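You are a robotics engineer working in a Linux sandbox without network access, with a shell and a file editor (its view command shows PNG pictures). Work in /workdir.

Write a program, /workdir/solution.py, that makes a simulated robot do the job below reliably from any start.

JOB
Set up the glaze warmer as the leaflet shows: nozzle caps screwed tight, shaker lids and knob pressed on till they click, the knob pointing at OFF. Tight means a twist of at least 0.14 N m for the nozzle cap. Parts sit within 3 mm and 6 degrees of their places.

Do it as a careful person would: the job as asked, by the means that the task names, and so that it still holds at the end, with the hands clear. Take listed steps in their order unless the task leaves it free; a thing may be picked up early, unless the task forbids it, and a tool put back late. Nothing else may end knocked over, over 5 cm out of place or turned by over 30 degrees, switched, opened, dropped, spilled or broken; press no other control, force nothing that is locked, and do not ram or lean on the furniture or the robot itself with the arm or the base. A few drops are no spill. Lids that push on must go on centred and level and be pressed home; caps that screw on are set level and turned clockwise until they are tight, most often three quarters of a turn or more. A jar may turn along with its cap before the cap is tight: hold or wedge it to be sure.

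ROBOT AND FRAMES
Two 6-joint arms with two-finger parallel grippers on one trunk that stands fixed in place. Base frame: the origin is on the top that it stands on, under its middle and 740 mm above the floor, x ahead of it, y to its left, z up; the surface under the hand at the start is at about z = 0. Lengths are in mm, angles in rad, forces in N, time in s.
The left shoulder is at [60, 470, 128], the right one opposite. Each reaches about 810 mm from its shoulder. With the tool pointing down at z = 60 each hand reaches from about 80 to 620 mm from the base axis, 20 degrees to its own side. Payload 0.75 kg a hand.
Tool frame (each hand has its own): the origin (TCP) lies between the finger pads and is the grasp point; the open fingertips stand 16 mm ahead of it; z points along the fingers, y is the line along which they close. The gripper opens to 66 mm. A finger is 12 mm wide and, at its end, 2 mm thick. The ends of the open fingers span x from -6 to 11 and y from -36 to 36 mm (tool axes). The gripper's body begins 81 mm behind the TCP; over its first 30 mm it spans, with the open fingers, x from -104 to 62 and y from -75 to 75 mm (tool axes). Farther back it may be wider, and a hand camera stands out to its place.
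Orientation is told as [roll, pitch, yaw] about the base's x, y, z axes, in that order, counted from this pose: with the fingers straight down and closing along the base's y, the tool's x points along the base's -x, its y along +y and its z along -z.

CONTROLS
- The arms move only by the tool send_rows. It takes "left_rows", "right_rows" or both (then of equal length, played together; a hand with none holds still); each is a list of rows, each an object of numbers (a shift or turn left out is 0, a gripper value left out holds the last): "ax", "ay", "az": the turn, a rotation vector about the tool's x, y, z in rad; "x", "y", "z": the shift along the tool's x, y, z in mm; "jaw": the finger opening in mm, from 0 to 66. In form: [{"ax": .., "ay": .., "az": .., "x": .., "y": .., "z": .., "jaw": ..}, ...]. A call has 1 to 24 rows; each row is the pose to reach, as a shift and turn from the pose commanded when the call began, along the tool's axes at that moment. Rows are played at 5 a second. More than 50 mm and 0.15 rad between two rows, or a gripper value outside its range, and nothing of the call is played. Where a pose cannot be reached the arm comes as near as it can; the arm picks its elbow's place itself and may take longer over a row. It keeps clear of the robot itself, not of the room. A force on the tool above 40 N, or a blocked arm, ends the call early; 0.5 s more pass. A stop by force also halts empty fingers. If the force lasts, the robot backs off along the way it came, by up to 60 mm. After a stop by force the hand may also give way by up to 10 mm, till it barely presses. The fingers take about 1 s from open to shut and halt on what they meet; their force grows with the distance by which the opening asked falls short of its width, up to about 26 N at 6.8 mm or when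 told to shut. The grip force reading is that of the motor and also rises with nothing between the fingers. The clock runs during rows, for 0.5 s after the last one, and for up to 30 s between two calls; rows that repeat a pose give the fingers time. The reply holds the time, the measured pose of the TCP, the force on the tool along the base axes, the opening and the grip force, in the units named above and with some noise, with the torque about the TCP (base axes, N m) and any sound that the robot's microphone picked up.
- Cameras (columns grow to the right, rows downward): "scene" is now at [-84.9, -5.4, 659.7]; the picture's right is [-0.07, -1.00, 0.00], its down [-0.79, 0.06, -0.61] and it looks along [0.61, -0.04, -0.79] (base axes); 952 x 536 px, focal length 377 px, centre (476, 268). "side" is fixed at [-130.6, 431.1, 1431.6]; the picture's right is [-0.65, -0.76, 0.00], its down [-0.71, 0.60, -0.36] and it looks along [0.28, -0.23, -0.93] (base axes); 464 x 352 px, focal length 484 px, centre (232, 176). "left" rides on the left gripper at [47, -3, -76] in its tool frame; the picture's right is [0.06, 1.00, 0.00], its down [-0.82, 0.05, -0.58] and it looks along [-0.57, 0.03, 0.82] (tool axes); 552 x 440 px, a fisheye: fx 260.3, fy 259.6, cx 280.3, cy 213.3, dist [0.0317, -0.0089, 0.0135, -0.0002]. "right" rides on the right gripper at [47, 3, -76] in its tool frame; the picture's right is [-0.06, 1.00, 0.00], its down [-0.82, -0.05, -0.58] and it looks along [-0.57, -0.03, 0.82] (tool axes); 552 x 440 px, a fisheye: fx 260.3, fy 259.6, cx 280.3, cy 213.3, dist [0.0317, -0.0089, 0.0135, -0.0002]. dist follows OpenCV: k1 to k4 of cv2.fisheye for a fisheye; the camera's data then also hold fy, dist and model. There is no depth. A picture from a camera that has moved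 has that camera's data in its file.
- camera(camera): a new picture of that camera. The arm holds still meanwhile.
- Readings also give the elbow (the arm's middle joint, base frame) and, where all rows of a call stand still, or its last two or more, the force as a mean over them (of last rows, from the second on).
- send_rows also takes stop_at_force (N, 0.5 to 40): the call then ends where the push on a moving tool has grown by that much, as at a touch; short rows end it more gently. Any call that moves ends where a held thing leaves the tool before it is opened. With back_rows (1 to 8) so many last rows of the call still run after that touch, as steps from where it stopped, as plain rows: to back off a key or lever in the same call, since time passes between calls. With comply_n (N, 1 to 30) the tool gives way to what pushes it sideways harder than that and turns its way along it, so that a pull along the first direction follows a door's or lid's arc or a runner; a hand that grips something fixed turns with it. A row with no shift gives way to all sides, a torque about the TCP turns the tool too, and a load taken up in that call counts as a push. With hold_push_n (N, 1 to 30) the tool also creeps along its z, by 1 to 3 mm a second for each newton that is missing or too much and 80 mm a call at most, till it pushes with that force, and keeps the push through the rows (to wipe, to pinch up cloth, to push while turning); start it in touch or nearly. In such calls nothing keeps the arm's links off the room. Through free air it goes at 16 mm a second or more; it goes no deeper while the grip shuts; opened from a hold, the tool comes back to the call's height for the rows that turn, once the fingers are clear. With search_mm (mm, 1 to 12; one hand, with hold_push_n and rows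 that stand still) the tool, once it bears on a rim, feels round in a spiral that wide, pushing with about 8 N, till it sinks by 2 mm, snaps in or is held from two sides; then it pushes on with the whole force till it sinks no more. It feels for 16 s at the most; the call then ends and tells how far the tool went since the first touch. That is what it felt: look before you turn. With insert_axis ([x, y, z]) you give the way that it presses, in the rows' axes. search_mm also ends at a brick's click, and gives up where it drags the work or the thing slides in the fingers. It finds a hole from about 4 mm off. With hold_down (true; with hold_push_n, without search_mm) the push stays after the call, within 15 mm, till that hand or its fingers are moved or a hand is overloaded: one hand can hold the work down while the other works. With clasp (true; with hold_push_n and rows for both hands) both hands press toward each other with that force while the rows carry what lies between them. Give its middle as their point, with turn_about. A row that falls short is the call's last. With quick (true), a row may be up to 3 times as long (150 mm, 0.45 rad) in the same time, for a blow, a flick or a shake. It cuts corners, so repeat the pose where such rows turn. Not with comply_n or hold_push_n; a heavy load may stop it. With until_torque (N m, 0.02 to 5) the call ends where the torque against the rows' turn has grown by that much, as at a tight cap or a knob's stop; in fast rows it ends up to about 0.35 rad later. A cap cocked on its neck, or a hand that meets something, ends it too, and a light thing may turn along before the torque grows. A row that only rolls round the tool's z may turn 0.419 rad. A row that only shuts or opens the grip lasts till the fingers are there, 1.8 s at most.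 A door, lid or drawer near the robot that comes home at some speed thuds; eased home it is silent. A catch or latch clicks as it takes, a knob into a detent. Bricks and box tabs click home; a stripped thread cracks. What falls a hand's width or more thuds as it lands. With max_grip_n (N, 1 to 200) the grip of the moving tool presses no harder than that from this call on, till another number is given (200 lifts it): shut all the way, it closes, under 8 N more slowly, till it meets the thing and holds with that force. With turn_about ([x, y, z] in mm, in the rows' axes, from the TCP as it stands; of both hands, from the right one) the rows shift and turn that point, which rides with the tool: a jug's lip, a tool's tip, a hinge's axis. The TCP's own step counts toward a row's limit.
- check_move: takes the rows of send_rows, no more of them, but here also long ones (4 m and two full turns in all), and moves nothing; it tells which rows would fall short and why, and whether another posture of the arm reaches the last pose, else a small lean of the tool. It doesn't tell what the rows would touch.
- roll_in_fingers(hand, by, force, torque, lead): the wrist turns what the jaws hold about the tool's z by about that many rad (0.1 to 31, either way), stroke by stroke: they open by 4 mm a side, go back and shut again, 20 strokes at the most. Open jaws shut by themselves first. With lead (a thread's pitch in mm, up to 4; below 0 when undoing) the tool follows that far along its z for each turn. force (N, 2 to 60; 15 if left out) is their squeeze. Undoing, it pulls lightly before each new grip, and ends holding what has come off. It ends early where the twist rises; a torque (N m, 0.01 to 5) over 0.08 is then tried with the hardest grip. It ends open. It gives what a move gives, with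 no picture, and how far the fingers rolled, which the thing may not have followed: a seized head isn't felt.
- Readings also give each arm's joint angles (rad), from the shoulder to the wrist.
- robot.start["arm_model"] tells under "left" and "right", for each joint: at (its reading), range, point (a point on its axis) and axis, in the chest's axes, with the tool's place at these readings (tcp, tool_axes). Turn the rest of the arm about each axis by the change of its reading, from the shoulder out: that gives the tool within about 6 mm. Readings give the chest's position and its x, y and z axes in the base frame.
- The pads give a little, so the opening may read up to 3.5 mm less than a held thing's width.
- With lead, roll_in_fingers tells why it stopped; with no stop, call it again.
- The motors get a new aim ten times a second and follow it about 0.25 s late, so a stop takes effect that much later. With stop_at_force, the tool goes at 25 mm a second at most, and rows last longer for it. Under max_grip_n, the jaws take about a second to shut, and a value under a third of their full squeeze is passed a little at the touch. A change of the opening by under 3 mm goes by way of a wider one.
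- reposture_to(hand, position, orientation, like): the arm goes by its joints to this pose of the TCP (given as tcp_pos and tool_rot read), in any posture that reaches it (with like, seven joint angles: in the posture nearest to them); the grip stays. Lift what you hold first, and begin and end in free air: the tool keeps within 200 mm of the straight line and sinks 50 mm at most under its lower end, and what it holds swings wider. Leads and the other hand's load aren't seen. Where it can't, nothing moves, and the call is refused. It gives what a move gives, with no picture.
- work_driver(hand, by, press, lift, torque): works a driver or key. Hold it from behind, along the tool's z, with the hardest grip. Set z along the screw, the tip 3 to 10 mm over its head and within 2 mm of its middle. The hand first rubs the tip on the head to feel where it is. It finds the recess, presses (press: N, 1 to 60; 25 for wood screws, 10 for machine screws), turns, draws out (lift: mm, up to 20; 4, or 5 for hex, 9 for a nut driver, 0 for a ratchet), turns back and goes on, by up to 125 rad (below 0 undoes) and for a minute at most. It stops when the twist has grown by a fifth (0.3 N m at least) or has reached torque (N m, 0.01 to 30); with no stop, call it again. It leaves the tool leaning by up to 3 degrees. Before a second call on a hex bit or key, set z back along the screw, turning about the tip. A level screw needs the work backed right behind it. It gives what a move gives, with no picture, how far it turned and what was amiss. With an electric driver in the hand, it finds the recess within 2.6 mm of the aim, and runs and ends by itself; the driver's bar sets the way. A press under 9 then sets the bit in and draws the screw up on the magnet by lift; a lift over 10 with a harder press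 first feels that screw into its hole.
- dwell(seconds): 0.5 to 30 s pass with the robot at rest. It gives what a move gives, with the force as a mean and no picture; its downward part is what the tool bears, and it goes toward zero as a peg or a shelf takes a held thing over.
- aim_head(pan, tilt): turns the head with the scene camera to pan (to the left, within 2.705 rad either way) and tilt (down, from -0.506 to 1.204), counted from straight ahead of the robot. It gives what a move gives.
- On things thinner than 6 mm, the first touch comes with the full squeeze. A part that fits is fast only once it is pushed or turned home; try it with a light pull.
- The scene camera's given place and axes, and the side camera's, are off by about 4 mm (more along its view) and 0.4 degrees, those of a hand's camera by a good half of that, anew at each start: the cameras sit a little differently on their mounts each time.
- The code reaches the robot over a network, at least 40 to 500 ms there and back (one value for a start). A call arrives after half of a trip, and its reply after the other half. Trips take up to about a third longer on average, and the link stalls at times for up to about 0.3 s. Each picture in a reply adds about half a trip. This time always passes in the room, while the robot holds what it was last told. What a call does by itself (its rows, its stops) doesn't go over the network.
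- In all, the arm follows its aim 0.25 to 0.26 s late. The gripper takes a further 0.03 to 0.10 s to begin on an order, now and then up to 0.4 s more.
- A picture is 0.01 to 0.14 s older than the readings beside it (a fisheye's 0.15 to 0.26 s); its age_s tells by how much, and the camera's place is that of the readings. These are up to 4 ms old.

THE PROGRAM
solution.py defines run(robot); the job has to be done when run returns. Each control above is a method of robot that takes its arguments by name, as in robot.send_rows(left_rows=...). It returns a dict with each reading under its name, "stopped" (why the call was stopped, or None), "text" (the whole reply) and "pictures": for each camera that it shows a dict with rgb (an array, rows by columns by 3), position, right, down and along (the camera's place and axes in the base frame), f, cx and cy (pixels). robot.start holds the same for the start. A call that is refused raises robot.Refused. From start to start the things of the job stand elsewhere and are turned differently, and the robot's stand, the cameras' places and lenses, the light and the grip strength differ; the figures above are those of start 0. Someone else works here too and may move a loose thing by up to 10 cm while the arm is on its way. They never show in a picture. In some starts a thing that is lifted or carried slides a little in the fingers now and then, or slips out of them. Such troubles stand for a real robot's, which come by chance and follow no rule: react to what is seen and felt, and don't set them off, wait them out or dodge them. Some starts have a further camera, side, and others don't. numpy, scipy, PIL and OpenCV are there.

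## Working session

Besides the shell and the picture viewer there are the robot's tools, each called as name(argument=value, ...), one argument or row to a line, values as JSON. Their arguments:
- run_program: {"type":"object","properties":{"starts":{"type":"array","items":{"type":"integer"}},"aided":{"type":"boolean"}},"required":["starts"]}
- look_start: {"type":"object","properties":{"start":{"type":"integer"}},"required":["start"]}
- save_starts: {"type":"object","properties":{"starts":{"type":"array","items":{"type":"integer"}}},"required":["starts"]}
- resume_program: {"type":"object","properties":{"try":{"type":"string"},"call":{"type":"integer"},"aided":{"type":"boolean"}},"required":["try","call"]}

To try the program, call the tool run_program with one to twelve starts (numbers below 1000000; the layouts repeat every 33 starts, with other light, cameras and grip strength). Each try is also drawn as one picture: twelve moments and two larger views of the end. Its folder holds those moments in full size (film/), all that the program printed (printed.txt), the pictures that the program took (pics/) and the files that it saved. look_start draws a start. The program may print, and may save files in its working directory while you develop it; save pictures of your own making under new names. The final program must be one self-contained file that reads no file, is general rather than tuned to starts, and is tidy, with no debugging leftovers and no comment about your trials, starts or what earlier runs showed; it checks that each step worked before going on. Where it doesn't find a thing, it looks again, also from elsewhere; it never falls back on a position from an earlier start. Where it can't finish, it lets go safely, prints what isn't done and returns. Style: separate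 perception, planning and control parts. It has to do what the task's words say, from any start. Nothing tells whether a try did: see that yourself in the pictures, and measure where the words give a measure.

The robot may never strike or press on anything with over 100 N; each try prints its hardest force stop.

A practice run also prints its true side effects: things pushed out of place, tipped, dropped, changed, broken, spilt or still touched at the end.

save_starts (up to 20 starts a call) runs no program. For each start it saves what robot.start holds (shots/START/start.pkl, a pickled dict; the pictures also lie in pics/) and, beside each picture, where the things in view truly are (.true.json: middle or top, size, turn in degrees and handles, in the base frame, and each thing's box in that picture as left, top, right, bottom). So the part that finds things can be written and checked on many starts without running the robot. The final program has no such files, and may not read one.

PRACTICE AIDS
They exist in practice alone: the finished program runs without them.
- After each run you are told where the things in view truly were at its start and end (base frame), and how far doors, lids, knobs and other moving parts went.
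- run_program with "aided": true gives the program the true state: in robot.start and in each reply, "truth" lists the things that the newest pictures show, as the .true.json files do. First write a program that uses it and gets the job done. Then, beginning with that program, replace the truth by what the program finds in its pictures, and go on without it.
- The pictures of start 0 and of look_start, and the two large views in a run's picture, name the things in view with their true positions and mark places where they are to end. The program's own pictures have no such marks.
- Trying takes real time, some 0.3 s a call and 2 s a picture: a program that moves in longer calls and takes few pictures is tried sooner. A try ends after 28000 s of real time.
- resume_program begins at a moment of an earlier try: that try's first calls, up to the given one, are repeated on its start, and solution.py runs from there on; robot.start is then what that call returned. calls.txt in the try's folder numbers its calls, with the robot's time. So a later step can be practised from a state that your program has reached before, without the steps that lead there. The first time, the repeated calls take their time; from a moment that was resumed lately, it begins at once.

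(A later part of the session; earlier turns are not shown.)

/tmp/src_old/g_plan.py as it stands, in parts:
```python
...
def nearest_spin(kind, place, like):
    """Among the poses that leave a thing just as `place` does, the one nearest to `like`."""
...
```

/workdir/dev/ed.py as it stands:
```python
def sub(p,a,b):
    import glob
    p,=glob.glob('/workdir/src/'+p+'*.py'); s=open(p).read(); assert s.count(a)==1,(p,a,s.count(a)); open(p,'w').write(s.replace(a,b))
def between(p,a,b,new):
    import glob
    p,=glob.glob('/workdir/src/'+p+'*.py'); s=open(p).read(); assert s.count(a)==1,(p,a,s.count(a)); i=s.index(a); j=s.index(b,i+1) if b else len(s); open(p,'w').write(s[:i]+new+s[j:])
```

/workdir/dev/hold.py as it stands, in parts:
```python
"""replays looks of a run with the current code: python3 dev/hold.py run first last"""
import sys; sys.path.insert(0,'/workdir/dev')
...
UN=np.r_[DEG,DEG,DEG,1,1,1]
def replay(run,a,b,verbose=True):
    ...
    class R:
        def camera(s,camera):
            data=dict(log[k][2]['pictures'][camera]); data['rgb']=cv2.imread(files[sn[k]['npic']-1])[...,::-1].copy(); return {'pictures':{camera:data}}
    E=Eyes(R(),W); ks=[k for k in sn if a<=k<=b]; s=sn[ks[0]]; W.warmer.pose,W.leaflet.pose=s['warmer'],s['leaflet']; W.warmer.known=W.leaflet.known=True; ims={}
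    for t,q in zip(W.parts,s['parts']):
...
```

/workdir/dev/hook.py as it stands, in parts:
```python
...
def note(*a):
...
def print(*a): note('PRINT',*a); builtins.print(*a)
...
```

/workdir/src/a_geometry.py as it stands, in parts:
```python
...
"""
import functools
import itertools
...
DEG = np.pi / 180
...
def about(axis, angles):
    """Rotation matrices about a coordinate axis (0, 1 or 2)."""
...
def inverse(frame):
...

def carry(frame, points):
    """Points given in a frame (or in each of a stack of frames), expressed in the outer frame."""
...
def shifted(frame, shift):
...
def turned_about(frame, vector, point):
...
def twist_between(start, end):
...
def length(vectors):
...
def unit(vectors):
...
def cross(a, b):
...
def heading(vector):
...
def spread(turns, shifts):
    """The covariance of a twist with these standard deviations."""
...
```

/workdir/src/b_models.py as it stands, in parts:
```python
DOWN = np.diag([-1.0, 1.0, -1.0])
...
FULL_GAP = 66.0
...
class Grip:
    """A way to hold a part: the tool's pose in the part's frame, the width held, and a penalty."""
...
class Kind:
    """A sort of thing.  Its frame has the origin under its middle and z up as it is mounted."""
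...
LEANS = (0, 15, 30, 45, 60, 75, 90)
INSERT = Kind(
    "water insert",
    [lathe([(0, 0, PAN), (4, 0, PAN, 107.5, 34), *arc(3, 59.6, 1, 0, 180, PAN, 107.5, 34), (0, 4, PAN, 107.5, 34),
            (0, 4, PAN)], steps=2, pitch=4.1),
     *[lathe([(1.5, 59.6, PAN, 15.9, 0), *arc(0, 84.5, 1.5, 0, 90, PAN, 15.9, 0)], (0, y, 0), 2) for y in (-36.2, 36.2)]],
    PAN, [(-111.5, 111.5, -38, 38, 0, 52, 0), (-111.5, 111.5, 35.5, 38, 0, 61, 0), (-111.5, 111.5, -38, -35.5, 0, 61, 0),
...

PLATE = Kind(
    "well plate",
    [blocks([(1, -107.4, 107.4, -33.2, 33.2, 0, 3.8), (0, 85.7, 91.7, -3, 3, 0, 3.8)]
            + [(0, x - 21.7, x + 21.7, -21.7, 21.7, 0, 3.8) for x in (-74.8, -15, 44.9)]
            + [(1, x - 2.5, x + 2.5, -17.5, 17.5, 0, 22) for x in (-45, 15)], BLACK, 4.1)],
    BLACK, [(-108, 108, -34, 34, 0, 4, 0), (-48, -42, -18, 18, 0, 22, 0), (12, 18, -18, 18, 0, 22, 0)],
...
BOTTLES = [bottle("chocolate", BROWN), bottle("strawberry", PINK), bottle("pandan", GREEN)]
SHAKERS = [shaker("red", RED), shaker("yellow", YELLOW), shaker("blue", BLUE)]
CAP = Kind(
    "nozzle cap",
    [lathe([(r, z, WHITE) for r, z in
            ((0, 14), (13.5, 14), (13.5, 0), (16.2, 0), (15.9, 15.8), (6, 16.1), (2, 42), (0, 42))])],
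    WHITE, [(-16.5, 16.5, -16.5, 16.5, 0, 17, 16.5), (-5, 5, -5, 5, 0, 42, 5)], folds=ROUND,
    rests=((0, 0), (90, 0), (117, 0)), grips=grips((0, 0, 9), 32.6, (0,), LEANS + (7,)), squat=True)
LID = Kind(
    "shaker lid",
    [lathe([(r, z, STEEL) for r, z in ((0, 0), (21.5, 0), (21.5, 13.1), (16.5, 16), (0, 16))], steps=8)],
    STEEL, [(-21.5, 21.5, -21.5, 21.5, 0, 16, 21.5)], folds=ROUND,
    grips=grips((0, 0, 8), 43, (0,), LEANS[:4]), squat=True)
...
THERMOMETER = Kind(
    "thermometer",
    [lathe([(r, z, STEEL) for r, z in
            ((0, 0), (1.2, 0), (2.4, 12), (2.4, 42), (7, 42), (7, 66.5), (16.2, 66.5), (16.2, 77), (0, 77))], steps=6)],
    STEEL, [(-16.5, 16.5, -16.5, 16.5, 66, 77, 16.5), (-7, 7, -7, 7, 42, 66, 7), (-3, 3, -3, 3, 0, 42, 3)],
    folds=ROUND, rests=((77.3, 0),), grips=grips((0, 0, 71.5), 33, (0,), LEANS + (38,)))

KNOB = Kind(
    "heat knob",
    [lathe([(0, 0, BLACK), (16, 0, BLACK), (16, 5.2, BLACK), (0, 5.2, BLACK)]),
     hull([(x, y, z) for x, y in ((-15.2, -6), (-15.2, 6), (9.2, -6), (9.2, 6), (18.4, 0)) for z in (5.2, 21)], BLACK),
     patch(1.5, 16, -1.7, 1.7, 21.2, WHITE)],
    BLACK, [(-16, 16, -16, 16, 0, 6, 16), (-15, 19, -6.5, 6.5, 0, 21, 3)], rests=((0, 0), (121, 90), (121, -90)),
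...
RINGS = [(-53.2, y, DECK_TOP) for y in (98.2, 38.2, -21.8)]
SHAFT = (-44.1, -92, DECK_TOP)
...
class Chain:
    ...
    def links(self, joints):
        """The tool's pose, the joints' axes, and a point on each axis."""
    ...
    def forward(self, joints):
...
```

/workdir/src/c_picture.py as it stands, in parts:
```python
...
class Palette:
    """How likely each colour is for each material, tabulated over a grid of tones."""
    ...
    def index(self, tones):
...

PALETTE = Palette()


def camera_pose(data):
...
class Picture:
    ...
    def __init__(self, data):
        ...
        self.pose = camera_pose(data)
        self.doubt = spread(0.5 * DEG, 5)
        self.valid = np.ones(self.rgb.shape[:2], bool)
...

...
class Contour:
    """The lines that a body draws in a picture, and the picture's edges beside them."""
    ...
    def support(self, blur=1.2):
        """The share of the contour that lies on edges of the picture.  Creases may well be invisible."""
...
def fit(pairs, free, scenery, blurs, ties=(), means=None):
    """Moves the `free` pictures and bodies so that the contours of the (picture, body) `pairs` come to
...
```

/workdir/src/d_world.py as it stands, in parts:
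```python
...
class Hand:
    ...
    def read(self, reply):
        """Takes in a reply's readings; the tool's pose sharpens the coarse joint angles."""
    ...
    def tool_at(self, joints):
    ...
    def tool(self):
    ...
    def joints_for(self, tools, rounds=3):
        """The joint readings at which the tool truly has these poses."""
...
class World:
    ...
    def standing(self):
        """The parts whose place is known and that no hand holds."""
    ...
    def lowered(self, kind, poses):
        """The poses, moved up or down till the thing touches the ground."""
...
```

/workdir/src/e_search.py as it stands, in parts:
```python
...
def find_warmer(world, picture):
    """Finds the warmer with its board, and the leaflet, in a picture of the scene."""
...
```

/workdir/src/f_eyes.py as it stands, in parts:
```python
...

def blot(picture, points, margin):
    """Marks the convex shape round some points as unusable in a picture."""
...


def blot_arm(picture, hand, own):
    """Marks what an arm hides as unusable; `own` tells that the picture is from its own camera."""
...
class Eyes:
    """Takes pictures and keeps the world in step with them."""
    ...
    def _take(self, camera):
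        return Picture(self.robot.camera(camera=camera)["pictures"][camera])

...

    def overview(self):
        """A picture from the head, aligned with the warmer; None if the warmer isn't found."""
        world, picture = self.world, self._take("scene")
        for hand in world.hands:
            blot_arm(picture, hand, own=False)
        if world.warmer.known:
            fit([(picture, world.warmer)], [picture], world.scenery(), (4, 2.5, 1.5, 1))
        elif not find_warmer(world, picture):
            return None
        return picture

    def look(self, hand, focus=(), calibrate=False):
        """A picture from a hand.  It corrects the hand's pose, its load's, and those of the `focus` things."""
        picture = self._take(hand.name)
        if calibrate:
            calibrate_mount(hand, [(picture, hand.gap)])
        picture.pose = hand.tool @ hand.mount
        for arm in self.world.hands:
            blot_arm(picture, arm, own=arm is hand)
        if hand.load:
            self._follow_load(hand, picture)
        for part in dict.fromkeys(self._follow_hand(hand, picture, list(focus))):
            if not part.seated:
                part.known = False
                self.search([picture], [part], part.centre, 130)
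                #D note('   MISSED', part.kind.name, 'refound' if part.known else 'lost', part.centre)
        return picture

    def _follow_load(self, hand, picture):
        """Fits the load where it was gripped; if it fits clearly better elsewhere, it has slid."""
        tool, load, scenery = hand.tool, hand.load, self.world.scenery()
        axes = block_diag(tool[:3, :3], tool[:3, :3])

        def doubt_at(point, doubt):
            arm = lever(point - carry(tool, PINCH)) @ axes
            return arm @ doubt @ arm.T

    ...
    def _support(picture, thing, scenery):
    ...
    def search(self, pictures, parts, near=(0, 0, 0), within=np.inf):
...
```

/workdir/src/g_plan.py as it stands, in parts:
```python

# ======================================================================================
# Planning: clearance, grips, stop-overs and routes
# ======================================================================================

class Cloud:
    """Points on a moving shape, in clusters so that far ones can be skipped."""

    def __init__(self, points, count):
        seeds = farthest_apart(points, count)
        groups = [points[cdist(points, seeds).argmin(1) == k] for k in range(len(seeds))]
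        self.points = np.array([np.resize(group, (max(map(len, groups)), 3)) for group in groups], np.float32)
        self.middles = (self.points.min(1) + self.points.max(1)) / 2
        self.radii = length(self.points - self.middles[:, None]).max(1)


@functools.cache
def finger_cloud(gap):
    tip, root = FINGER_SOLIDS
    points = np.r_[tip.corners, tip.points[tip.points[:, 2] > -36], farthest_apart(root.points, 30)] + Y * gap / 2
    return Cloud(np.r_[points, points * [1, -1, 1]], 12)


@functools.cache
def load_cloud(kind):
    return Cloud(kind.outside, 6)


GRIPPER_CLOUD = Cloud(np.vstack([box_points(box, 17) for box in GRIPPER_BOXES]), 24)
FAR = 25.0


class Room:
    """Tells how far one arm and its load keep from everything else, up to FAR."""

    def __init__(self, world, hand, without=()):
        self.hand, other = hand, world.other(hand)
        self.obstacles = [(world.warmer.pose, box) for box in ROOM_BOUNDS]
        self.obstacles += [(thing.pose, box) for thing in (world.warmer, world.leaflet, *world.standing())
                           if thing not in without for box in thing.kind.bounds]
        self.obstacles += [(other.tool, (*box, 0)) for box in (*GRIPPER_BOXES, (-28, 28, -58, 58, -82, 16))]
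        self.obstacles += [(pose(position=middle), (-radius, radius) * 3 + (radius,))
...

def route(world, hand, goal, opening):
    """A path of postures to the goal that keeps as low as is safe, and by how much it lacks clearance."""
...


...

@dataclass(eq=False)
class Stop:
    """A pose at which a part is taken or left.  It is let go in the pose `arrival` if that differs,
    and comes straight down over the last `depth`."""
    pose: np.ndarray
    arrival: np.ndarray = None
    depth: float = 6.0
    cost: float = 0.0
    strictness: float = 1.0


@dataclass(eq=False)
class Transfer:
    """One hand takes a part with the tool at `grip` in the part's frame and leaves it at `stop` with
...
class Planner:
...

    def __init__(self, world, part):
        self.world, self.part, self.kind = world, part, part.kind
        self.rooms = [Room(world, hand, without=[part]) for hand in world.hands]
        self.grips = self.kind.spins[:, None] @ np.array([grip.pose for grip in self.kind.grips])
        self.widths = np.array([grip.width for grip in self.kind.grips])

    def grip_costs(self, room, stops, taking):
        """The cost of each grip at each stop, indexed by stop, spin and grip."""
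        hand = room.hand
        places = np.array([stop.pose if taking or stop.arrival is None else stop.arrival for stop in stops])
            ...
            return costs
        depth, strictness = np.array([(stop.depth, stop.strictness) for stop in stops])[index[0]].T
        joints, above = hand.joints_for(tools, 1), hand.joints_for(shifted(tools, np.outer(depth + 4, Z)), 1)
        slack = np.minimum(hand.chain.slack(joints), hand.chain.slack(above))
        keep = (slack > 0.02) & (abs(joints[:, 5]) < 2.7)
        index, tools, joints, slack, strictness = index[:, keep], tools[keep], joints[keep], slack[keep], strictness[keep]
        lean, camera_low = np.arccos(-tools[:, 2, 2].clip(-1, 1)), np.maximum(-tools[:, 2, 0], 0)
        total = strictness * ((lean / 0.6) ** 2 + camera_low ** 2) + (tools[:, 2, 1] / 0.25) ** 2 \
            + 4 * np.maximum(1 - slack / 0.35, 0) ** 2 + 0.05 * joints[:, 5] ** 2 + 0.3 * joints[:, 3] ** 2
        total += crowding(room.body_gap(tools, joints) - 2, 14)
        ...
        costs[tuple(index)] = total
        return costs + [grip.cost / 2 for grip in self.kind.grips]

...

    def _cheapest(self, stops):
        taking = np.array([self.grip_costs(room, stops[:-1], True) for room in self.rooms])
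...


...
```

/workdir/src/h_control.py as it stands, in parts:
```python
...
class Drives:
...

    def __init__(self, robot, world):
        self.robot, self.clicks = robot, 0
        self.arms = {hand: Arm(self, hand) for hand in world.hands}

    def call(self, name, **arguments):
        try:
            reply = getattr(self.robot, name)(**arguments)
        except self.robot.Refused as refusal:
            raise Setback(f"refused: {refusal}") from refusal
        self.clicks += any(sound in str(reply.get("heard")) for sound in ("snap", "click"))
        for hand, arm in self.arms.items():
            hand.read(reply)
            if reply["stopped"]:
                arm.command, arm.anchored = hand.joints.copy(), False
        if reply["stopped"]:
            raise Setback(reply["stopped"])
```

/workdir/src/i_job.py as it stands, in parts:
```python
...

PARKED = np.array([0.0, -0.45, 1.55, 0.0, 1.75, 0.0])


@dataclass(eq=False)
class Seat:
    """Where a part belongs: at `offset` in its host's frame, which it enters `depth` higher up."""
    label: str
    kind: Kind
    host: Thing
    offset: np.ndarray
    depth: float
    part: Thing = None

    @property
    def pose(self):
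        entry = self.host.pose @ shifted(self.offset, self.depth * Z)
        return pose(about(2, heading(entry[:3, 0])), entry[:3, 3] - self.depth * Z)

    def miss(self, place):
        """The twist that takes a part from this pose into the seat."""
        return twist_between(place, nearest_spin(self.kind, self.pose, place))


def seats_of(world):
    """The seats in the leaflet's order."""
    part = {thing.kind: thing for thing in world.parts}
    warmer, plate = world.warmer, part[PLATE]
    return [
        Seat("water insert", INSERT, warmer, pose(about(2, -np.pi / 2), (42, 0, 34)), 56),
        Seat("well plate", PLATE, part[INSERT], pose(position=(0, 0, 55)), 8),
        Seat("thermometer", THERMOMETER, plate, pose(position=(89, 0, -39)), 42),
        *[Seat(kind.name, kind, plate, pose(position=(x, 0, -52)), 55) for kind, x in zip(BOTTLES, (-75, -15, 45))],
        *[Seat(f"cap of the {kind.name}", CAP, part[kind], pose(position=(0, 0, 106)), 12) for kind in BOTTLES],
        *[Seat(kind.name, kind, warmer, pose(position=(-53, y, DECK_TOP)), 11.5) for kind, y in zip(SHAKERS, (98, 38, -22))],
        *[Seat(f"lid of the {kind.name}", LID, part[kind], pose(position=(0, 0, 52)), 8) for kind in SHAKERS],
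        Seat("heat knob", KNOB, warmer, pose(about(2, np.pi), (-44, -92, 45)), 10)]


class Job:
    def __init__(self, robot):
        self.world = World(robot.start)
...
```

```bash
cd /workdir; python3 - <<'E'
import sys; sys.path.insert(0,'dev')
from ed import *
sub('a_','import functools','import contextlib\nimport functools')
sub('b_','''grips=grips((0, 0, 71.5), 33, (0,), LEANS + (38,)))''','''
    # Grips that lean one way hide the stem from the camera, behind the dial.
    grips=[Grip(grip.pose, grip.width, 6 * (-0.1 < grip.pose[2, 0] < 0.8))
           for grip in grips((0, 0, 71.5), 33, (0,), LEANS + (38,))])''')
sub('b_','rests=((77.3, 0),), \n','rests=((77.3, 0),),\n')
between('g_','def route(','@dataclass(eq=False)\nclass Stop','''PARKED = np.array([0.0, -0.45, 1.55, 0.0, 1.75, 0.0])
# Shoulder, elbow, forearm roll and wrist pitch for swinging the arm round: held high, and drawn in.
RAISED, TUCKED = [-0.1, 1.2, 0, 1.85], [-0.75, 1.9, 0, 1.75]


def route(world, hand, goal, opening):
    """A path of postures to the goal that keeps as low as is safe, or None if all would hit something."""
    room, ends = Room(world, hand), np.array([hand.joints, goal])
    tools, best, least_lack = hand.tool_at(ends), None, np.inf
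    at_ends = np.maximum(room.least_gap(ends, opening), [-np.inf, 0])
    rises = [straight(hand, tool, shifted(tool, Z * max(340 - tool[2, 3], 1))) for tool in tools]
    for rise, end in zip(rises, ends):
        rise[:, 5] = np.clip(rise[:, 5] - rise[0, 5] + end[5], hand.chain.LOW[5], hand.chain.HIGH[5])
        rise[0] = end
    for swung, height in itertools.product((None, RAISED, TUCKED), range(min(int(tools[:, 2, 3].min()), 340), 370, 30)):
        up, down = (rise[:1 + max(int((height - tool[2, 3]) / 12), 0)] for rise, tool in zip(rises, tools))
        detour = [np.r_[q[0], swung, (up[-1, 5] + down[-1, 5]) / 2] for q in (up[-1], down[-1]) if swung]
        path = finely(np.array([*up, *detour, *down[::-1]]))
        places, gaps = hand.chain.forward(path)[:, :3, 3], room.least_gap(path, opening)
        wanted = np.min([gap - 3 + 0.3 * np.maximum(length(places - place) - 10, 0)
                         for gap, place in zip(at_ends, places[[0, -1]])], axis=0)
        lack = (np.minimum(wanted, 20) - gaps).max()
        if lack < least_lack - 1 and (gaps > np.minimum(wanted, 0) - 3).all():
            best, least_lack = path, lack
        if least_lack <= 0:
            break
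    return best


def viewpoint(world, hand, target, distance):
    """A free posture in which a hand's camera has the target well above the fingertips, or None."""
    room, offset = Room(world, hand), (target - hand.chain.shoulder) * [1, 1, 0]
    sight = hand.mount[:3, 3] + distance * unit([-0.2, 0, 1])
    for lean in np.clip((length(offset) - 200) / 448, -0.3, 0.3) + np.array([0, -0.2, 0.2, -0.4, -0.6]):
        rotation = about(2, heading(offset)) @ about(1, -lean) @ DOWN
        joints = within_reach(hand, pose(rotation, target - rotation @ sight), sight)
        wrist = hand.chain.links(joints)[2][-1]
        if (wrist - hand.chain.shoulder) @ unit(offset) > 70 and room.least_gap(joints[None], FULL_GAP)[0] > 20:
            return joints
    return None


def stand_off(room, tool, distance):
    """The tool's pose drawn back along its fingers, by `distance` or as far as there is room."""
    poses = tool @ pose(position=np.outer([1, 0.75, 0.5], -distance * Z))
    joints = np.array([within_reach(room.hand, drawn) for drawn in poses])
    return poses[np.minimum(room.body_gap(room.hand.tool_at(joints), joints), 10).argmax()]


def best_opening(room, tool, width):
    """How wide the fingers had best open round a part, between its neighbours."""
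    openings = [min(width + extra, FULL_GAP) for extra in (22, 16, 12, 9)]
    return min(openings, key=lambda gap: crowding(
        np.maximum(room.gaps(finger_cloud(round(gap)), tool[None]), 0.5), 8).sum() - 0.1 * gap)


def turning(hand, tool, centre, angle, sink=0.0):
    """Postures that turn the tool clockwise about the upright through `centre`, by `angle` or as far as
    the joints go, and the angle that they cover."""
    shares = np.linspace(0, 1, int(abs(angle) / 0.08) + 2)
    path = hand.joints_for(np.array([shifted(turned_about(tool, -angle * share * Z, centre), -sink * share * Z)
                                     for share in shares]))
    path[:, 5] = np.unwrap(np.r_[hand.joints[5], path[:, 5]])[1:]
    slack = hand.chain.slack(path)
    count = np.argmax(np.r_[slack < min(slack[0], 0.03) - 0.01, True])
    return np.clip(path[:count], hand.chain.LOW, hand.chain.HIGH), angle * shares[count - 1]


''')
between('g_','@dataclass(eq=False)\nclass Stop','@dataclass(eq=False)\nclass Transfer','''@dataclass(eq=False)
class Stop:
    """A pose at which a part is taken or left.  It is let go in the pose `arrival` if that differs,
    and comes straight down over the last `depth`, best with the wrist wound back by `wind`."""
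    pose: np.ndarray
    arrival: np.ndarray = None
    depth: float = 6.0
    cost: float = 0.0
    strictness: float = 1.0
    wind: float = 0.0


''')
between('g_','    def __init__(self, world, part):','    def grip_costs','''    def __init__(self, world, part):
        self.world, self.part, self.kind = world, part, part.kind
        holders = [hand for hand in world.hands if hand.load is part]
        choices = [Grip(inverse(hand.hold), hand.gap + 1.5, 0) for hand in holders] or self.kind.grips
        self.rooms = [Room(world, hand, without=[part]) for hand in holders or world.hands]
        self.grips = self.kind.spins[:, None] @ np.array([grip.pose for grip in choices])
        self.widths, self.penalties = np.array([(grip.width, grip.cost / 2) for grip in choices]).T

''')
sub('g_','''depth, strictness = np.array([(stop.depth, stop.strictness) for stop in stops])[index[0]].T
''','''depth = np.array([stop.depth for stop in stops])[index[0]]
''')
sub('g_','''index, tools, joints, slack, strictness = index[:, keep], tools[keep], joints[keep], slack[keep], strictness[keep]
''','''index, tools, joints, slack = index[:, keep], tools[keep], joints[keep], slack[keep]
        strictness, wind = np.array([(stop.strictness, stop.wind) for stop in stops])[index[0]].T
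''')
sub('g_','''+ 4 * np.maximum(1 - slack / 0.35, 0) ** 2 + 0.05 * joints[:, 5] ** 2 + 0.3 * joints[:, 3] ** 2''','''+ 4 * np.maximum(1 - slack / 0.35, 0) ** 2 + 2 * np.maximum(1 - joints[:, 2], 0) ** 2 \\
            + 0.05 * (hand.chain.sense * joints[:, 5] + wind) ** 2 + 0.3 * joints[:, 3] ** 2''')
sub('g_','return costs + [grip.cost / 2 for grip in self.kind.grips]','return costs + self.penalties')
sub('g_','''    def _cheapest(self, stops):''','''    def onward(self, goal=None):
        """The transfer for a part that is already held: to the goal if that is easy, else to the table."""
        transfer = goal and self._easiest([goal])
        if transfer and transfer.cost < 2 * self.STOP_COST:
            return transfer
        hand = self.rooms[0].hand
        hanging = about(2, np.arange(4) * np.pi / 2) @ DOWN @ hand.hold[:3, :3]
        stops = self.stopovers(thorough=True)
        stops += [Stop(self.world.lowered(self.kind, pose(rotation, place - rotation @ self.kind.centre)), cost=cost + 20)
                  for place, cost in self.spots(14) for rotation in hanging]
        return self._easiest(stops) or transfer

    def _easiest(self, stops):
        costs = self.grip_costs(self.rooms[0], stops, False)[..., 0] + [[stop.cost] for stop in stops]
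        if not np.isfinite(costs.min()):
            return None
        target, spin = np.unravel_index(costs.argmin(), costs.shape)
        stop = stops[target]
        left = (stop.pose if stop.arrival is None else stop.arrival) @ self.grips[spin, 0]
        return Transfer(self.rooms[0].hand, self.grips[0, 0], self.widths[0], stop, left, costs.min())

    def _cheapest(self, stops):''')
s=open('src/g_plan.py').read()
s+='''

# ======================================================================================
# Planning: the leaflet's steps
# ======================================================================================

@dataclass(eq=False)
class Gate:
    """An opening that a part's foot meets `height` above its seat and is tried into by `stroke`.  With
    a `slant` (slopes along the part's x and y) one side goes in first and is pushed against the wall."""
    height: float
    stroke: float
    slant: tuple = (0, 0)

    def way_in(self, kind, seated, shoulder):
        """The part's poses from just above the opening into it."""
        sides = np.sign(self.slant) * np.sign((shoulder - seated[:3, 3]) @ seated[:3, :2])
        outward, rim = seated[:3, :2] @ sides, shifted(seated, self.height * Z)
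        tilted = turned_about(rim, cross(Z, seated[:3, :2] @ (sides * self.slant)), rim[:3, 3])
        tilted = shifted(tilted, np.dot(self.slant, kind.bounds[0, [1, 3]]) * Z)
        steps = ((4, -3), (-5, -3), (-5, 2.5)) if any(self.slant) else ((4, 0),)
        return [shifted(tilted, up * Z + out * outward) for up, out in steps] + [shifted(rim, 2 * outward - self.stroke * Z)]


@dataclass(eq=False)
class Seat:
    """Where a part belongs: at `offset` in its host's frame.  `part` is the one that sits there, and
    `done` tells that it is fast and has been seen in its place."""
    label: str
    kind: Kind
    host: Thing
    offset: np.ndarray
    gates: list
    part: Thing = None
    done: bool = False

    @property
    def depth(self):
        return self.gates[0].height

    @property
    def pose(self):
        entry = self.host.pose @ shifted(self.offset, self.depth * Z)
        return pose(about(2, heading(entry[:3, 0])), entry[:3, 3] - self.depth * Z)

    @property
    def stop(self):
        strictness = {CAP: 30, THERMOMETER: 1}.get(self.kind, 4)
        return Stop(self.pose, depth=self.depth, strictness=strictness, wind=2.6 * (self.kind is CAP))

    def nearest(self, place):
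        return nearest_spin(self.kind, self.pose, place)

    def standing_out(self, place):
        """How far the highest point of the part's foot lies above its place."""
        foot = self.kind.shell[self.kind.shell[:, 2] < 0.5]
        return carry(place, foot)[:, 2].max() - self.pose[2, 3]


def seats_of(world):
    """The seats in the leaflet's order."""
    part = {thing.kind: thing for thing in world.parts}
    warmer, plate = world.warmer, part[PLATE]
    return [
        Seat("water insert", INSERT, warmer, pose(about(2, -np.pi / 2), (42.1, 0, 34)), [Gate(58, 12, (0, 0.16))]),
        Seat("well plate", PLATE, part[INSERT], pose(position=52 * Z), [Gate(34, 11, (0, 0.22)), Gate(8.6, 8, (0.055, 0))]),
        Seat("thermometer", THERMOMETER, plate, pose(position=(88.7, 0, -38)), [Gate(42, 9)]),
        *[Seat(kind.name, kind, plate, pose(position=(x, 0, -48)), [Gate(52, 8)]) for kind, x in zip(BOTTLES, WELLS)],
        *[Seat(f"cap of the {kind.name}", CAP, part[kind], pose(position=111 * Z), [Gate(7, 7)]) for kind in BOTTLES],
        *[Seat(kind.name, kind, warmer, pose(position=ring), [Gate(11, 7)]) for kind, ring in zip(SHAKERS, RINGS)],
        *[Seat(f"lid of the {kind.name}", LID, part[kind], pose(position=52 * Z), [Gate(8, 7)]) for kind in SHAKERS],
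        Seat("heat knob", KNOB, warmer, pose(about(2, np.pi), SHAFT + 2 * Z), [Gate(10, 7)])]
'''
open('src/g_plan.py','w').write(s)
sub('b_','for x in (-74.8, -15, 44.9)]','for x in WELLS]')
sub('b_','PLATE = Kind(','WELLS = (-74.8, -15, 44.9)\nPLATE = Kind(')
between('h_','    def call(self, name, **arguments):',None,'''    def call(self, name, **arguments):
        try:
            reply = getattr(self.robot, name)(**arguments)
        except self.robot.Refused as refusal:
            raise Setback(f"refused: {refusal}") from refusal
        self.clicks += any(sound in str(reply.get("heard")) for sound in ("snap", "click"))
        for hand, arm in self.arms.items():
            if f"{hand.name}_tcp_pos" in reply:
                hand.read(reply)
            if reply["stopped"]:
                arm.command, arm.anchored = hand.joints.copy(), False
        if reply["stopped"]:
            raise Setback(reply["stopped"])
        return reply
''')
sub('f_','''    def __init__(self, robot, world):
        self.robot, self.world = robot, world
''','''    def __init__(self, call, world):
        self.call, self.world = call, world
''')
sub('f_','self.robot.camera(camera=camera)','self.call("camera", camera=camera)')
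between('f_','    def overview(self):','    def look(','''    def overview(self):
        """A picture from the head, aligned with the warmer; None if the warmer isn't found.  If the
        warmer has been moved, the parts in it go along and the others have to be sought again."""
        world, picture = self.world, self._take("scene")
        told, before, known = picture.pose, world.warmer.pose, world.warmer.known
        for hand in world.hands:
            blot_arm(picture, hand, own=False)
        if known:
            fit([(picture, world.warmer)], [picture], world.scenery(), (4, 2.5, 1.5, 1))
            if Contour(picture, world.warmer, world.scenery()).support() > 0.5:
                return picture
        picture.pose, picture.doubt = told, CAMERA_DOUBT
        if not find_warmer(world, picture):
            world.warmer.pose, world.warmer.known = before, known
            return None
        for part in world.standing():
            part.pose, part.known = world.warmer.pose @ inverse(before) @ part.pose, part.seated
        return picture

    def confirm(self, hand, part, place):
        """Whether a part is seen to sit at `place`.  If it isn't, it is sought round there."""
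        part.pose, part.doubt, part.seated = place, snug(part.kind), True
        picture, scenery = self.look(hand, [part]), self.world.scenery()
        settled = part.pose, part.doubt
        part.doubt = spread(5 * DEG, 4)
        fit([(picture, part)], [part], scenery, (5, 3, 2, 1.3, 1))
        loose, miss = self._support(picture, part, scenery), twist_between(nearest_spin(part.kind, place, part.pose), part.pose)
        #D note(' confirm %.2f %.2f' % (part.support, loose), twist_between(place, settled[0])/UN, miss/UN)
        if part.support < 0.33 or loose > part.support + 0.12 and (length(miss[:3]) > 4 * DEG or length(miss[3:]) > 3.5):
            part.seated, part.known = False, loose > 0.6
            self.search([picture], [part], part.centre, 130)
        else:
            part.pose, part.doubt = settled
        return part.seated

''')
sub('f_','''def blot(picture''','''def snug(kind):
    """How far a part may be from the middle of its seat when it sits in it."""
    return spread([0.3 / kind.radius, 0.3 / kind.radius, 2 / kind.radius], [0.8, 0.8, 0.6 if kind.squat else 0.2])


def blot(picture''')
sub('c_','self.doubt = spread(0.5 * DEG, 5)','self.doubt = CAMERA_DOUBT')
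sub('c_','PALETTE = Palette()\n','PALETTE = Palette()\nCAMERA_DOUBT = spread(0.5 * DEG, 5)\n')
s=open('dev/hold.py').read().replace('E=Eyes(R(),W)','E=Eyes(lambda n,**k:R().camera(**k),W)'); open('dev/hold.py','w').write(s)
E
grep -n "Eyes(" dev/*.py; sed -n 54,100p src/a_geometry.py; cat dev/t.py
```

```text
dev/det.py:17:    tr=list(tr.values()); W=World(log[0][2]); R=Fake(); E=Eyes(R,W); pics=[]; t0=time.time()
dev/hold.py:12:    E=Eyes(R(),W); ks=[k for k in sn if a<=k<=b]; s=sn[ks[0]]; W.warmer.pose,W.leaflet.pose=s['warmer'],s['leaflet']; W.warmer.known=W.leaflet.known=True; ims={}

def pose(rotation=np.eye(3), position=(0, 0, 0)):
    result = np.zeros(np.broadcast_shapes(np.shape(rotation)[:-2], np.shape(position)[:-1]) + (4, 4))
    result[..., :3, :3], result[..., :3, 3], result[..., 3, 3] = rotation, position, 1
    return result


def inverse(frame):
    return pose(frame[:3, :3].T, -frame[:3, :3].T @ frame[:3, 3])


def carry(frame, points):
    """Points given in a frame (or in each of a stack of frames), expressed in the outer frame."""
    turned = np.asarray(points) @ np.swapaxes(frame[..., :3, :3], -1, -2)
    return turned + (frame[..., :3, 3] if np.ndim(points) == 1 else frame[..., None, :3, 3])


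def shifted(frame, shift):
    return pose(frame[..., :3, :3], frame[..., :3, 3] + shift)


def turned_about(frame, vector, point):
    rotation = turn(vector)
    return pose(rotation, point - rotation @ point) @ frame


def twisted(frame, twist):
    return pose(turn(twist[..., :3]) @ frame[..., :3, :3], frame[..., :3, 3] + twist[..., 3:])


def twist_between(start, end):
    return np.r_[turn_vector(end[:3, :3] @ start[:3, :3].T), end[:3, 3] - start[:3, 3]]


def length(vectors):
    return np.sqrt(np.einsum("...i,...i->...", vectors, vectors))


def unit(vectors):
    vectors = np.asarray(vectors, float)
    return vectors / np.maximum(length(vectors), 1e-12)[..., None]


def cross(a, b):
    return np.stack([a[..., 1] * b[..., 2] - a[..., 2] * b[..., 1],
                     a[..., 2] * b[..., 0] - a[..., 0] * b[..., 2],
                     a[..., 0] * b[..., 1] - a[..., 1] * b[..., 0]], axis=-1)
src=open('/workdir/dev/det.py').read().split("    o=''\n    for p in W.parts")[0]; sys_argv=1
import sys; sys.argv=['x','33']; exec(src)
for h in W.hands: h.joints=PARKED.copy(); print(h.chain.forward(PARKED)[:3,3],h.chain.forward(np.r_[0,TUCKED,0])[:3,3])
J=Job.__new__(Job); J.world=W
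for hand in W.hands:
    side=-hand.chain.sense
    for t in [carry(W.warmer.pose, point) for point in ((-60, 140 * side, 0), (140, 170 * side, 0), (170, 400 * side, 0))]+[np.array([210,380*side,0])]:
        q=J.viewpoint(hand,t,330); print(q,hand.tool_at(q)[:3,3],Room(W,hand).least_gap(q[None],66))
for seat in seats_of(W):
    part=max([p for p in W.parts if p.kind is seat.kind and not p.seated],key=lambda p:p.centre[1])
    for i in range(4):
        t=time.time(); goal=Stop(seat.pose,depth=seat.depth,strictness=30 if seat.kind is CAP else 1 if seat.kind is THERMOMETER else 4); T=Planner(W,part).transfer(goal); t1=time.time()
        if T is None: print(seat.label,'NONE'); break
        h=T.hand; h.joints=within_reach(h,shifted(part.pose@T.grip,18*Z)); h.load=part; h.hold=inverse(T.grip); path,lack=route(W,h,within_reach(h,shifted(T.release,(T.stop.depth+18)*Z)),T.width); h.load=None; h.joints=PARKED.copy()
        print(seat.label,T.hand.name,'final' if T.stop is goal else T.stop.pose[:3,3],'cost %.1f'%T.cost,'lean %.0f %.0f'%(180-tilt_of(part.pose@T.grip)/DEG,180-tilt_of(T.release)/DEG),'t %.1f %.1f'%(t1-t,time.time()-t1),'lack %.0f top %.0f'%(lack,h.chain.forward(path)[:,2,3].max()))
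        part.pose=T.stop.pose
        if T.stop is goal: break
    part.pose=seat.pose; part.seated=TrueTraceback (most recent call last):
  File "<stdin>", line 4, in <module>
  File "/workdir/dev/ed.py", line 3, in sub
    p,=glob.glob('/workdir/src/'+p+'*.py'); s=open(p).read(); assert s.count(a)==1,(p,a,s.count(a)); open(p,'w').write(s.replace(a,b))
    ^^
ValueError: too many values to unpack (expected 1)
```

```bash
cd /workdir; ls -t /tmp/bash_jobs.*/ | head -3; d=$(ls -td /tmp/bash_jobs.*/* | sed -n 2p); ls -la $d; grep -l "def onward" -r /tmp/bash_jobs.* /tmp/*.sh 2>/dev/null | head; sed -i "s#'/workdir/src/'+p+'\*.py'#'/workdir/src/'+(p+'m' if p=='b_' else p)+'*.py'#" dev/ed.py; head -12 src/a_geometry.py | tail -4
```

```text
9026a791db12
total 160
drwxr-xr-x 10 agent agent   4096 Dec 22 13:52 .
drwxr-xr-x 22 root  root    4096 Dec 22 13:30 ..
drwxr-xr-x  2 agent agent   4096 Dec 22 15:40 dev
drwxr-xr-x  2 agent agent   4096 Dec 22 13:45 exp
drwxr-xr-x  2 agent agent   4096 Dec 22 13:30 pics
drwxr-xr-x 21 agent agent   4096 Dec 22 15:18 runs
drwxr-xr-x 42 agent agent   4096 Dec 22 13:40 shots
-rw-r--r--  1 agent agent 116749 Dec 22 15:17 solution.py
drwxr-xr-x  2 agent agent   4096 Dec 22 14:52 src
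drwxr-xr-x  3 agent agent   4096 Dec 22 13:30 start0
drwxr-xr-x  2 agent agent   4096 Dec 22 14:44 v
import contextlib
import functools
import itertools
from dataclasses import dataclass, field
```

```bash
cd /workdir; cat > dev/ed.py <<'E'
import glob
def _f(p): return glob.glob('/workdir/src/'+(p+'m' if p=='b_' else p)+'*.py')[0] if '/' not in p else p
def sub(p,a,b):
    p=_f(p); s=open(p).read()
    if s.count(a)!=1: return print('EDIT FAILED',p,s.count(a),a[:90])
    open(p,'w').write(s.replace(a,b))
def between(p,a,b,new):
    p=_f(p); s=open(p).read()
    if s.count(a)!=1 or b and b not in s[s.index(a)+1:]: open('/tmp/failed_edit.txt','w').write(new); return print('EDIT FAILED (text in /tmp/failed_edit.txt)',p,s.count(a),a[:90])
    i=s.index(a); j=s.index(b,i+1) if b else len(s); open(p,'w').write(s[:i]+new+s[j:])
E
python3 - <<'E'
import sys; sys.path.insert(0,'dev')
from ed import *
sub('b_',''' grips=grips((0, 0, 71.5), 33, (0,), LEANS + (38,)))''','''
    # Grips that lean one way hide the stem from the camera, behind the dial.
    grips=[Grip(grip.pose, grip.width, 6 * (-0.1 < grip.pose[2, 0] < 0.8))
           for grip in grips((0, 0, 71.5), 33, (0,), LEANS + (38,))])''')
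between('g_','def route(','@dataclass(eq=False)\nclass Stop','''PARKED = np.array([0.0, -0.45, 1.55, 0.0, 1.75, 0.0])
# Shoulder, elbow, forearm roll and wrist pitch for swinging the arm round: held high, and drawn in.
RAISED, TUCKED = [-0.1, 1.2, 0, 1.85], [-0.75, 1.9, 0, 1.75]


def route(world, hand, goal, opening):
    """A path of postures to the goal that keeps as low as is safe, or None if all would hit something."""
    room, ends = Room(world, hand), np.array([hand.joints, goal])
    tools, best, least_lack = hand.tool_at(ends), None, np.inf
    at_ends = np.maximum(room.least_gap(ends, opening), [-np.inf, 0])
    rises = [straight(hand, tool, shifted(tool, Z * max(340 - tool[2, 3], 1))) for tool in tools]
    for rise, end in zip(rises, ends):
        rise[:, 5] = np.clip(rise[:, 5] - rise[0, 5] + end[5], hand.chain.LOW[5], hand.chain.HIGH[5])
        rise[0] = end
    for swung, height in itertools.product((None, RAISED, TUCKED), range(min(int(tools[:, 2, 3].min()), 340), 370, 30)):
        up, down = (rise[:1 + max(int((height - tool[2, 3]) / 12), 0)] for rise, tool in zip(rises, tools))
        detour = [np.r_[q[0], swung, (up[-1, 5] + down[-1, 5]) / 2] for q in (up[-1], down[-1]) if swung]
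        path = finely(np.array([*up, *detour, *down[::-1]]))
        places, gaps = hand.chain.forward(path)[:, :3, 3], room.least_gap(path, opening)
        wanted = np.min([gap - 3 + 0.3 * np.maximum(length(places - place) - 10, 0)
                         for gap, place in zip(at_ends, places[[0, -1]])], axis=0)
        lack = (np.minimum(wanted, 20) - gaps).max()
        if lack < least_lack - 1 and (gaps > np.minimum(wanted, 0) - 3).all():
            best, least_lack = path, lack
        if least_lack <= 0:
            break
    return best


def viewpoint(world, hand, target, distance):
    """A free posture in which a hand's camera has the target well above the fingertips, or None."""
    room, offset = Room(world, hand), (target - hand.chain.shoulder) * [1, 1, 0]
    sight = hand.mount[:3, 3] + distance * unit([-0.2, 0, 1])
    for lean in np.clip((length(offset) - 200) / 448, -0.3, 0.3) + np.array([0, -0.2, 0.2, -0.4, -0.6]):
        rotation = about(2, heading(offset)) @ about(1, -lean) @ DOWN
        joints = within_reach(hand, pose(rotation, target - rotation @ sight), sight)
        wrist = hand.chain.links(joints)[2][-1]
        if (wrist - hand.chain.shoulder) @ unit(offset) > 70 and room.least_gap(joints[None], FULL_GAP)[0] > 20:
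            return joints
    return None


def stand_off(room, tool, distance):
    """The tool's pose drawn back along its fingers, by `distance` or as far as there is room."""
    poses = tool @ pose(position=np.outer([1, 0.75, 0.5], -distance * Z))
    joints = np.array([within_reach(room.hand, drawn) for drawn in poses])
    return poses[np.minimum(room.body_gap(room.hand.tool_at(joints), joints), 10).argmax()]


def best_opening(room, tool, width):
    """How wide the fingers had best open round a part, between its neighbours."""
    openings = [min(width + extra, FULL_GAP) for extra in (22, 16, 12, 9)]
    return min(openings, key=lambda gap: crowding(
        np.maximum(room.gaps(finger_cloud(round(gap)), tool[None]), 0.5), 8).sum() - 0.1 * gap)


def turning(hand, tool, centre, angle, sink=0.0):
    """Postures that turn the tool clockwise about the upright through `centre`, by `angle` or as far as
    the joints go, and the angle that they cover."""
    shares = np.linspace(0, 1, int(abs(angle) / 0.08) + 2)
    path = hand.joints_for(np.array([shifted(turned_about(tool, -angle * share * Z, centre), -sink * share * Z)
                                     for share in shares]))
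    path[:, 5] = np.unwrap(np.r_[hand.joints[5], path[:, 5]])[1:]
    slack = hand.chain.slack(path)
    count = np.argmax(np.r_[slack < min(slack[0], 0.03) - 0.01, True])
    return np.clip(path[:count], hand.chain.LOW, hand.chain.HIGH), angle * shares[count - 1]


''')
between('g_','@dataclass(eq=False)\nclass Stop','@dataclass(eq=False)\nclass Transfer','''@dataclass(eq=False)
class Stop:
    """A pose at which a part is taken or left.  It is let go in the pose `arrival` if that differs,
    and comes straight down over the last `depth`, best with the wrist wound back by `wind`."""
    pose: np.ndarray
    arrival: np.ndarray = None
    depth: float = 6.0
    cost: float = 0.0
    strictness: float = 1.0
    wind: float = 0.0


''')
between('g_','    def __init__(self, world, part):','    def grip_costs','''    def __init__(self, world, part):
        self.world, self.part, self.kind = world, part, part.kind
        holders = [hand for hand in world.hands if hand.load is part]
        choices = [Grip(inverse(hand.hold), hand.gap + 1.5, 0) for hand in holders] or self.kind.grips
        self.rooms = [Room(world, hand, without=[part]) for hand in holders or world.hands]
        self.grips = self.kind.spins[:, None] @ np.array([grip.pose for grip in choices])
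        self.widths, self.penalties = np.array([(grip.width, grip.cost / 2) for grip in choices]).T

''')
sub('g_','''depth, strictness = np.array([(stop.depth, stop.strictness) for stop in stops])[index[0]].T
''','''depth = np.array([stop.depth for stop in stops])[index[0]]
''')
sub('g_','''index, tools, joints, slack, strictness = index[:, keep], tools[keep], joints[keep], slack[keep], strictness[keep]
''','''index, tools, joints, slack = index[:, keep], tools[keep], joints[keep], slack[keep]
        strictness, wind = np.array([(stop.strictness, stop.wind) for stop in stops])[index[0]].T
''')
sub('g_','''+ 4 * np.maximum(1 - slack / 0.35, 0) ** 2 + 0.05 * joints[:, 5] ** 2 + 0.3 * joints[:, 3] ** 2''','''+ 4 * np.maximum(1 - slack / 0.35, 0) ** 2 + 2 * np.maximum(1 - joints[:, 2], 0) ** 2 \\
            + 0.05 * (hand.chain.sense * joints[:, 5] + wind) ** 2 + 0.3 * joints[:, 3] ** 2''')
sub('g_','return costs + [grip.cost / 2 for grip in self.kind.grips]','return costs + self.penalties')
sub('g_','''    def _cheapest(self, stops):''','''    def onward(self, goal=None):
        """The transfer for a part that is already held: to the goal if that is easy, else to the table."""
        transfer = goal and self._easiest([goal])
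        if transfer and transfer.cost < 2 * self.STOP_COST:
            return transfer
        hanging = about(2, np.arange(4) * np.pi / 2) @ DOWN @ self.rooms[0].hand.hold[:3, :3]
        stops = self.stopovers(thorough=True)
        stops += [Stop(self.world.lowered(self.kind, pose(rotation, place - rotation @ self.kind.centre)), cost=cost + 20)
                  for place, cost in self.spots(14) for rotation in hanging]
        return self._easiest(stops) or transfer

    def _easiest(self, stops):
        costs = self.grip_costs(self.rooms[0], stops, False)[..., 0] + [[stop.cost] for stop in stops]
        if not np.isfinite(costs.min()):
            return None
        target, spin = np.unravel_index(costs.argmin(), costs.shape)
        stop = stops[target]
        left = (stop.pose if stop.arrival is None else stop.arrival) @ self.grips[spin, 0]
        return Transfer(self.rooms[0].hand, self.grips[0, 0], self.widths[0], stop, left, costs.min())

    def _cheapest(self, stops):''')
s=open('src/g_plan.py').read()
s+='''

# ======================================================================================
# Planning: the leaflet's steps
# ======================================================================================

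@dataclass(eq=False)
class Gate:
    """An opening that a part's foot meets `height` above its seat and is tried into by `stroke`.  With
    a `slant` (slopes along the part's x and y) one side goes in first and is pushed against the wall."""
    height: float
    stroke: float
    slant: tuple = (0, 0)

    def way_in(self, kind, seated, shoulder):
        """The part's poses from just above the opening into it."""
        sides = np.sign(self.slant) * np.sign((shoulder - seated[:3, 3]) @ seated[:3, :2])
        outward, rim = seated[:3, :2] @ sides, shifted(seated, self.height * Z)
        tilted = turned_about(rim, cross(Z, seated[:3, :2] @ (sides * self.slant)), rim[:3, 3])
        tilted = shifted(tilted, np.dot(self.slant, kind.bounds[0, [1, 3]]) * Z)
        steps = ((4, -3), (-5, -3), (-5, 2.5)) if any(self.slant) else ((4, 0),)
        return [shifted(tilted, up * Z + out * outward) for up, out in steps] + [shifted(rim, 2 * outward - self.stroke * Z)]


@dataclass(eq=False)
class Seat:
    """Where a part belongs: at `offset` in its host's frame.  `part` is the one that sits there, and
    `done` tells that it is fast and has been seen in its place."""
    label: str
    kind: Kind
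    host: Thing
    offset: np.ndarray
    gates: list
    part: Thing = None
    done: bool = False

    @property
    def depth(self):
        return self.gates[0].height

    @property
    def pose(self):
        entry = self.host.pose @ shifted(self.offset, self.depth * Z)
        return pose(about(2, heading(entry[:3, 0])), entry[:3, 3] - self.depth * Z)

    def stop(self):
        strictness = {CAP: 30, THERMOMETER: 1}.get(self.kind, 4)
        return Stop(self.pose, depth=self.depth, strictness=strictness, wind=2.6 * (self.kind is CAP))

    def nearest(self, place):
        return nearest_spin(self.kind, self.pose, place)

    def standing_out(self, place):
        """How far the highest point of the part's foot lies above its place."""
        foot = self.kind.shell[self.kind.shell[:, 2] < 0.5]
        return carry(place, foot)[:, 2].max() - self.pose[2, 3]


def seats_of(world):
    """The seats in the leaflet's order."""
    part = {thing.kind: thing for thing in world.parts}
    warmer, plate = world.warmer, part[PLATE]
    return [
        Seat("water insert", INSERT, warmer, pose(about(2, -np.pi / 2), (42.1, 0, 34)), [Gate(58, 12, (0, 0.16))]),
        Seat("well plate", PLATE, part[INSERT], pose(position=52 * Z), [Gate(34, 11, (0, 0.22)), Gate(8.6, 8, (0.055, 0))]),
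        Seat("thermometer", THERMOMETER, plate, pose(position=(88.7, 0, -38)), [Gate(42, 9)]),
        *[Seat(kind.name, kind, plate, pose(position=(x, 0, -48)), [Gate(52, 8)]) for kind, x in zip(BOTTLES, WELLS)],
        *[Seat(f"cap of the {kind.name}", CAP, part[kind], pose(position=111 * Z), [Gate(7, 7)]) for kind in BOTTLES],
        *[Seat(kind.name, kind, warmer, pose(position=ring), [Gate(11, 7)]) for kind, ring in zip(SHAKERS, RINGS)],
        *[Seat(f"lid of the {kind.name}", LID, part[kind], pose(position=52 * Z), [Gate(8, 7)]) for kind in SHAKERS],
        Seat("heat knob", KNOB, warmer, pose(about(2, np.pi), SHAFT + 2 * Z), [Gate(10, 7)])]
'''
open('src/g_plan.py','w').write(s)
sub('b_','for x in (-74.8, -15, 44.9)]','for x in WELLS]')
sub('b_','PLATE = Kind(','WELLS = (-74.8, -15, 44.9)\nPLATE = Kind(')
between('h_','    def call(self, name, **arguments):',None,'''    def call(self, name, **arguments):
        try:
            reply = getattr(self.robot, name)(**arguments)
        except self.robot.Refused as refusal:
            raise Setback(f"refused: {refusal}") from refusal
        self.clicks += any(sound in str(reply.get("heard")) for sound in ("snap", "click"))
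        for hand, arm in self.arms.items():
            if f"{hand.name}_tcp_pos" in reply:
                hand.read(reply)
            if reply["stopped"]:
                arm.command, arm.anchored = hand.joints.copy(), False
        if reply["stopped"]:
            raise Setback(reply["stopped"])
        return reply
''')
sub('f_','''    def __init__(self, robot, world):
        self.robot, self.world = robot, world
''','''    def __init__(self, call, world):
        self.call, self.world = call, world
''')
sub('f_','self.robot.camera(camera=camera)','self.call("camera", camera=camera)')
between('f_','    def overview(self):','    def look(','''    def overview(self):
        """A picture from the head, aligned with the warmer; None if the warmer isn't found.  If the
        warmer has been moved, the parts in it go along and the others have to be sought again."""
        world, picture = self.world, self._take("scene")
        told, before, known = picture.pose, world.warmer.pose, world.warmer.known
        for hand in world.hands:
            blot_arm(picture, hand, own=False)
        if known:
            fit([(picture, world.warmer)], [picture], world.scenery(), (4, 2.5, 1.5, 1))
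            if Contour(picture, world.warmer, world.scenery()).support() > 0.5:
                return picture
        picture.pose, picture.doubt = told, CAMERA_DOUBT
        if not find_warmer(world, picture):
            world.warmer.pose, world.warmer.known = before, known
            return None
        for part in world.standing():
            part.pose, part.known = world.warmer.pose @ inverse(before) @ part.pose, part.seated
        return picture

    def confirm(self, hand, part, place):
        """Whether a part is seen to sit at `place`.  If it isn't, it is sought round there."""
        part.pose, part.doubt, part.seated = place, snug(part.kind), True
        picture, scenery = self.look(hand, [part]), self.world.scenery()
        settled = part.pose, part.doubt
        part.doubt = spread(5 * DEG, 4)
        fit([(picture, part)], [part], scenery, (5, 3, 2, 1.3, 1))
        loose, miss = self._support(picture, part, scenery), twist_between(nearest_spin(part.kind, place, part.pose), part.pose)
        #D note(' confirm %.2f %.2f' % (part.support, loose), twist_between(place, settled[0])/UN, miss/UN)
        if part.support < 0.33 or loose > part.support + 0.12 and (length(miss[:3]) > 4 * DEG or length(miss[3:]) > 3.5):
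            part.seated, part.known = False, loose > 0.6
            self.search([picture], [part], part.centre, 130)
        else:
            part.pose, part.doubt = settled
        return part.seated

''')
sub('f_','''def blot(picture''','''def snug(kind):
    """How far a part may be from the middle of its seat when it sits in it."""
    return spread([0.3 / kind.radius, 0.3 / kind.radius, 2 / kind.radius], [0.8, 0.8, 0.6 if kind.squat else 0.2])


def blot(picture''')
sub('c_','self.doubt = spread(0.5 * DEG, 5)','self.doubt = CAMERA_DOUBT')
sub('c_','PALETTE = Palette()\n','PALETTE = Palette()\nCAMERA_DOUBT = spread(0.5 * DEG, 5)\n')
sub('dev/hold.py','E=Eyes(R(),W)','E=Eyes(lambda n,**k:R().camera(**k),W)')
sub('dev/det.py','E=Eyes(R,W)','E=Eyes(lambda n,**k:R.camera(**k),W)')
E
```

```text
(no output)
```

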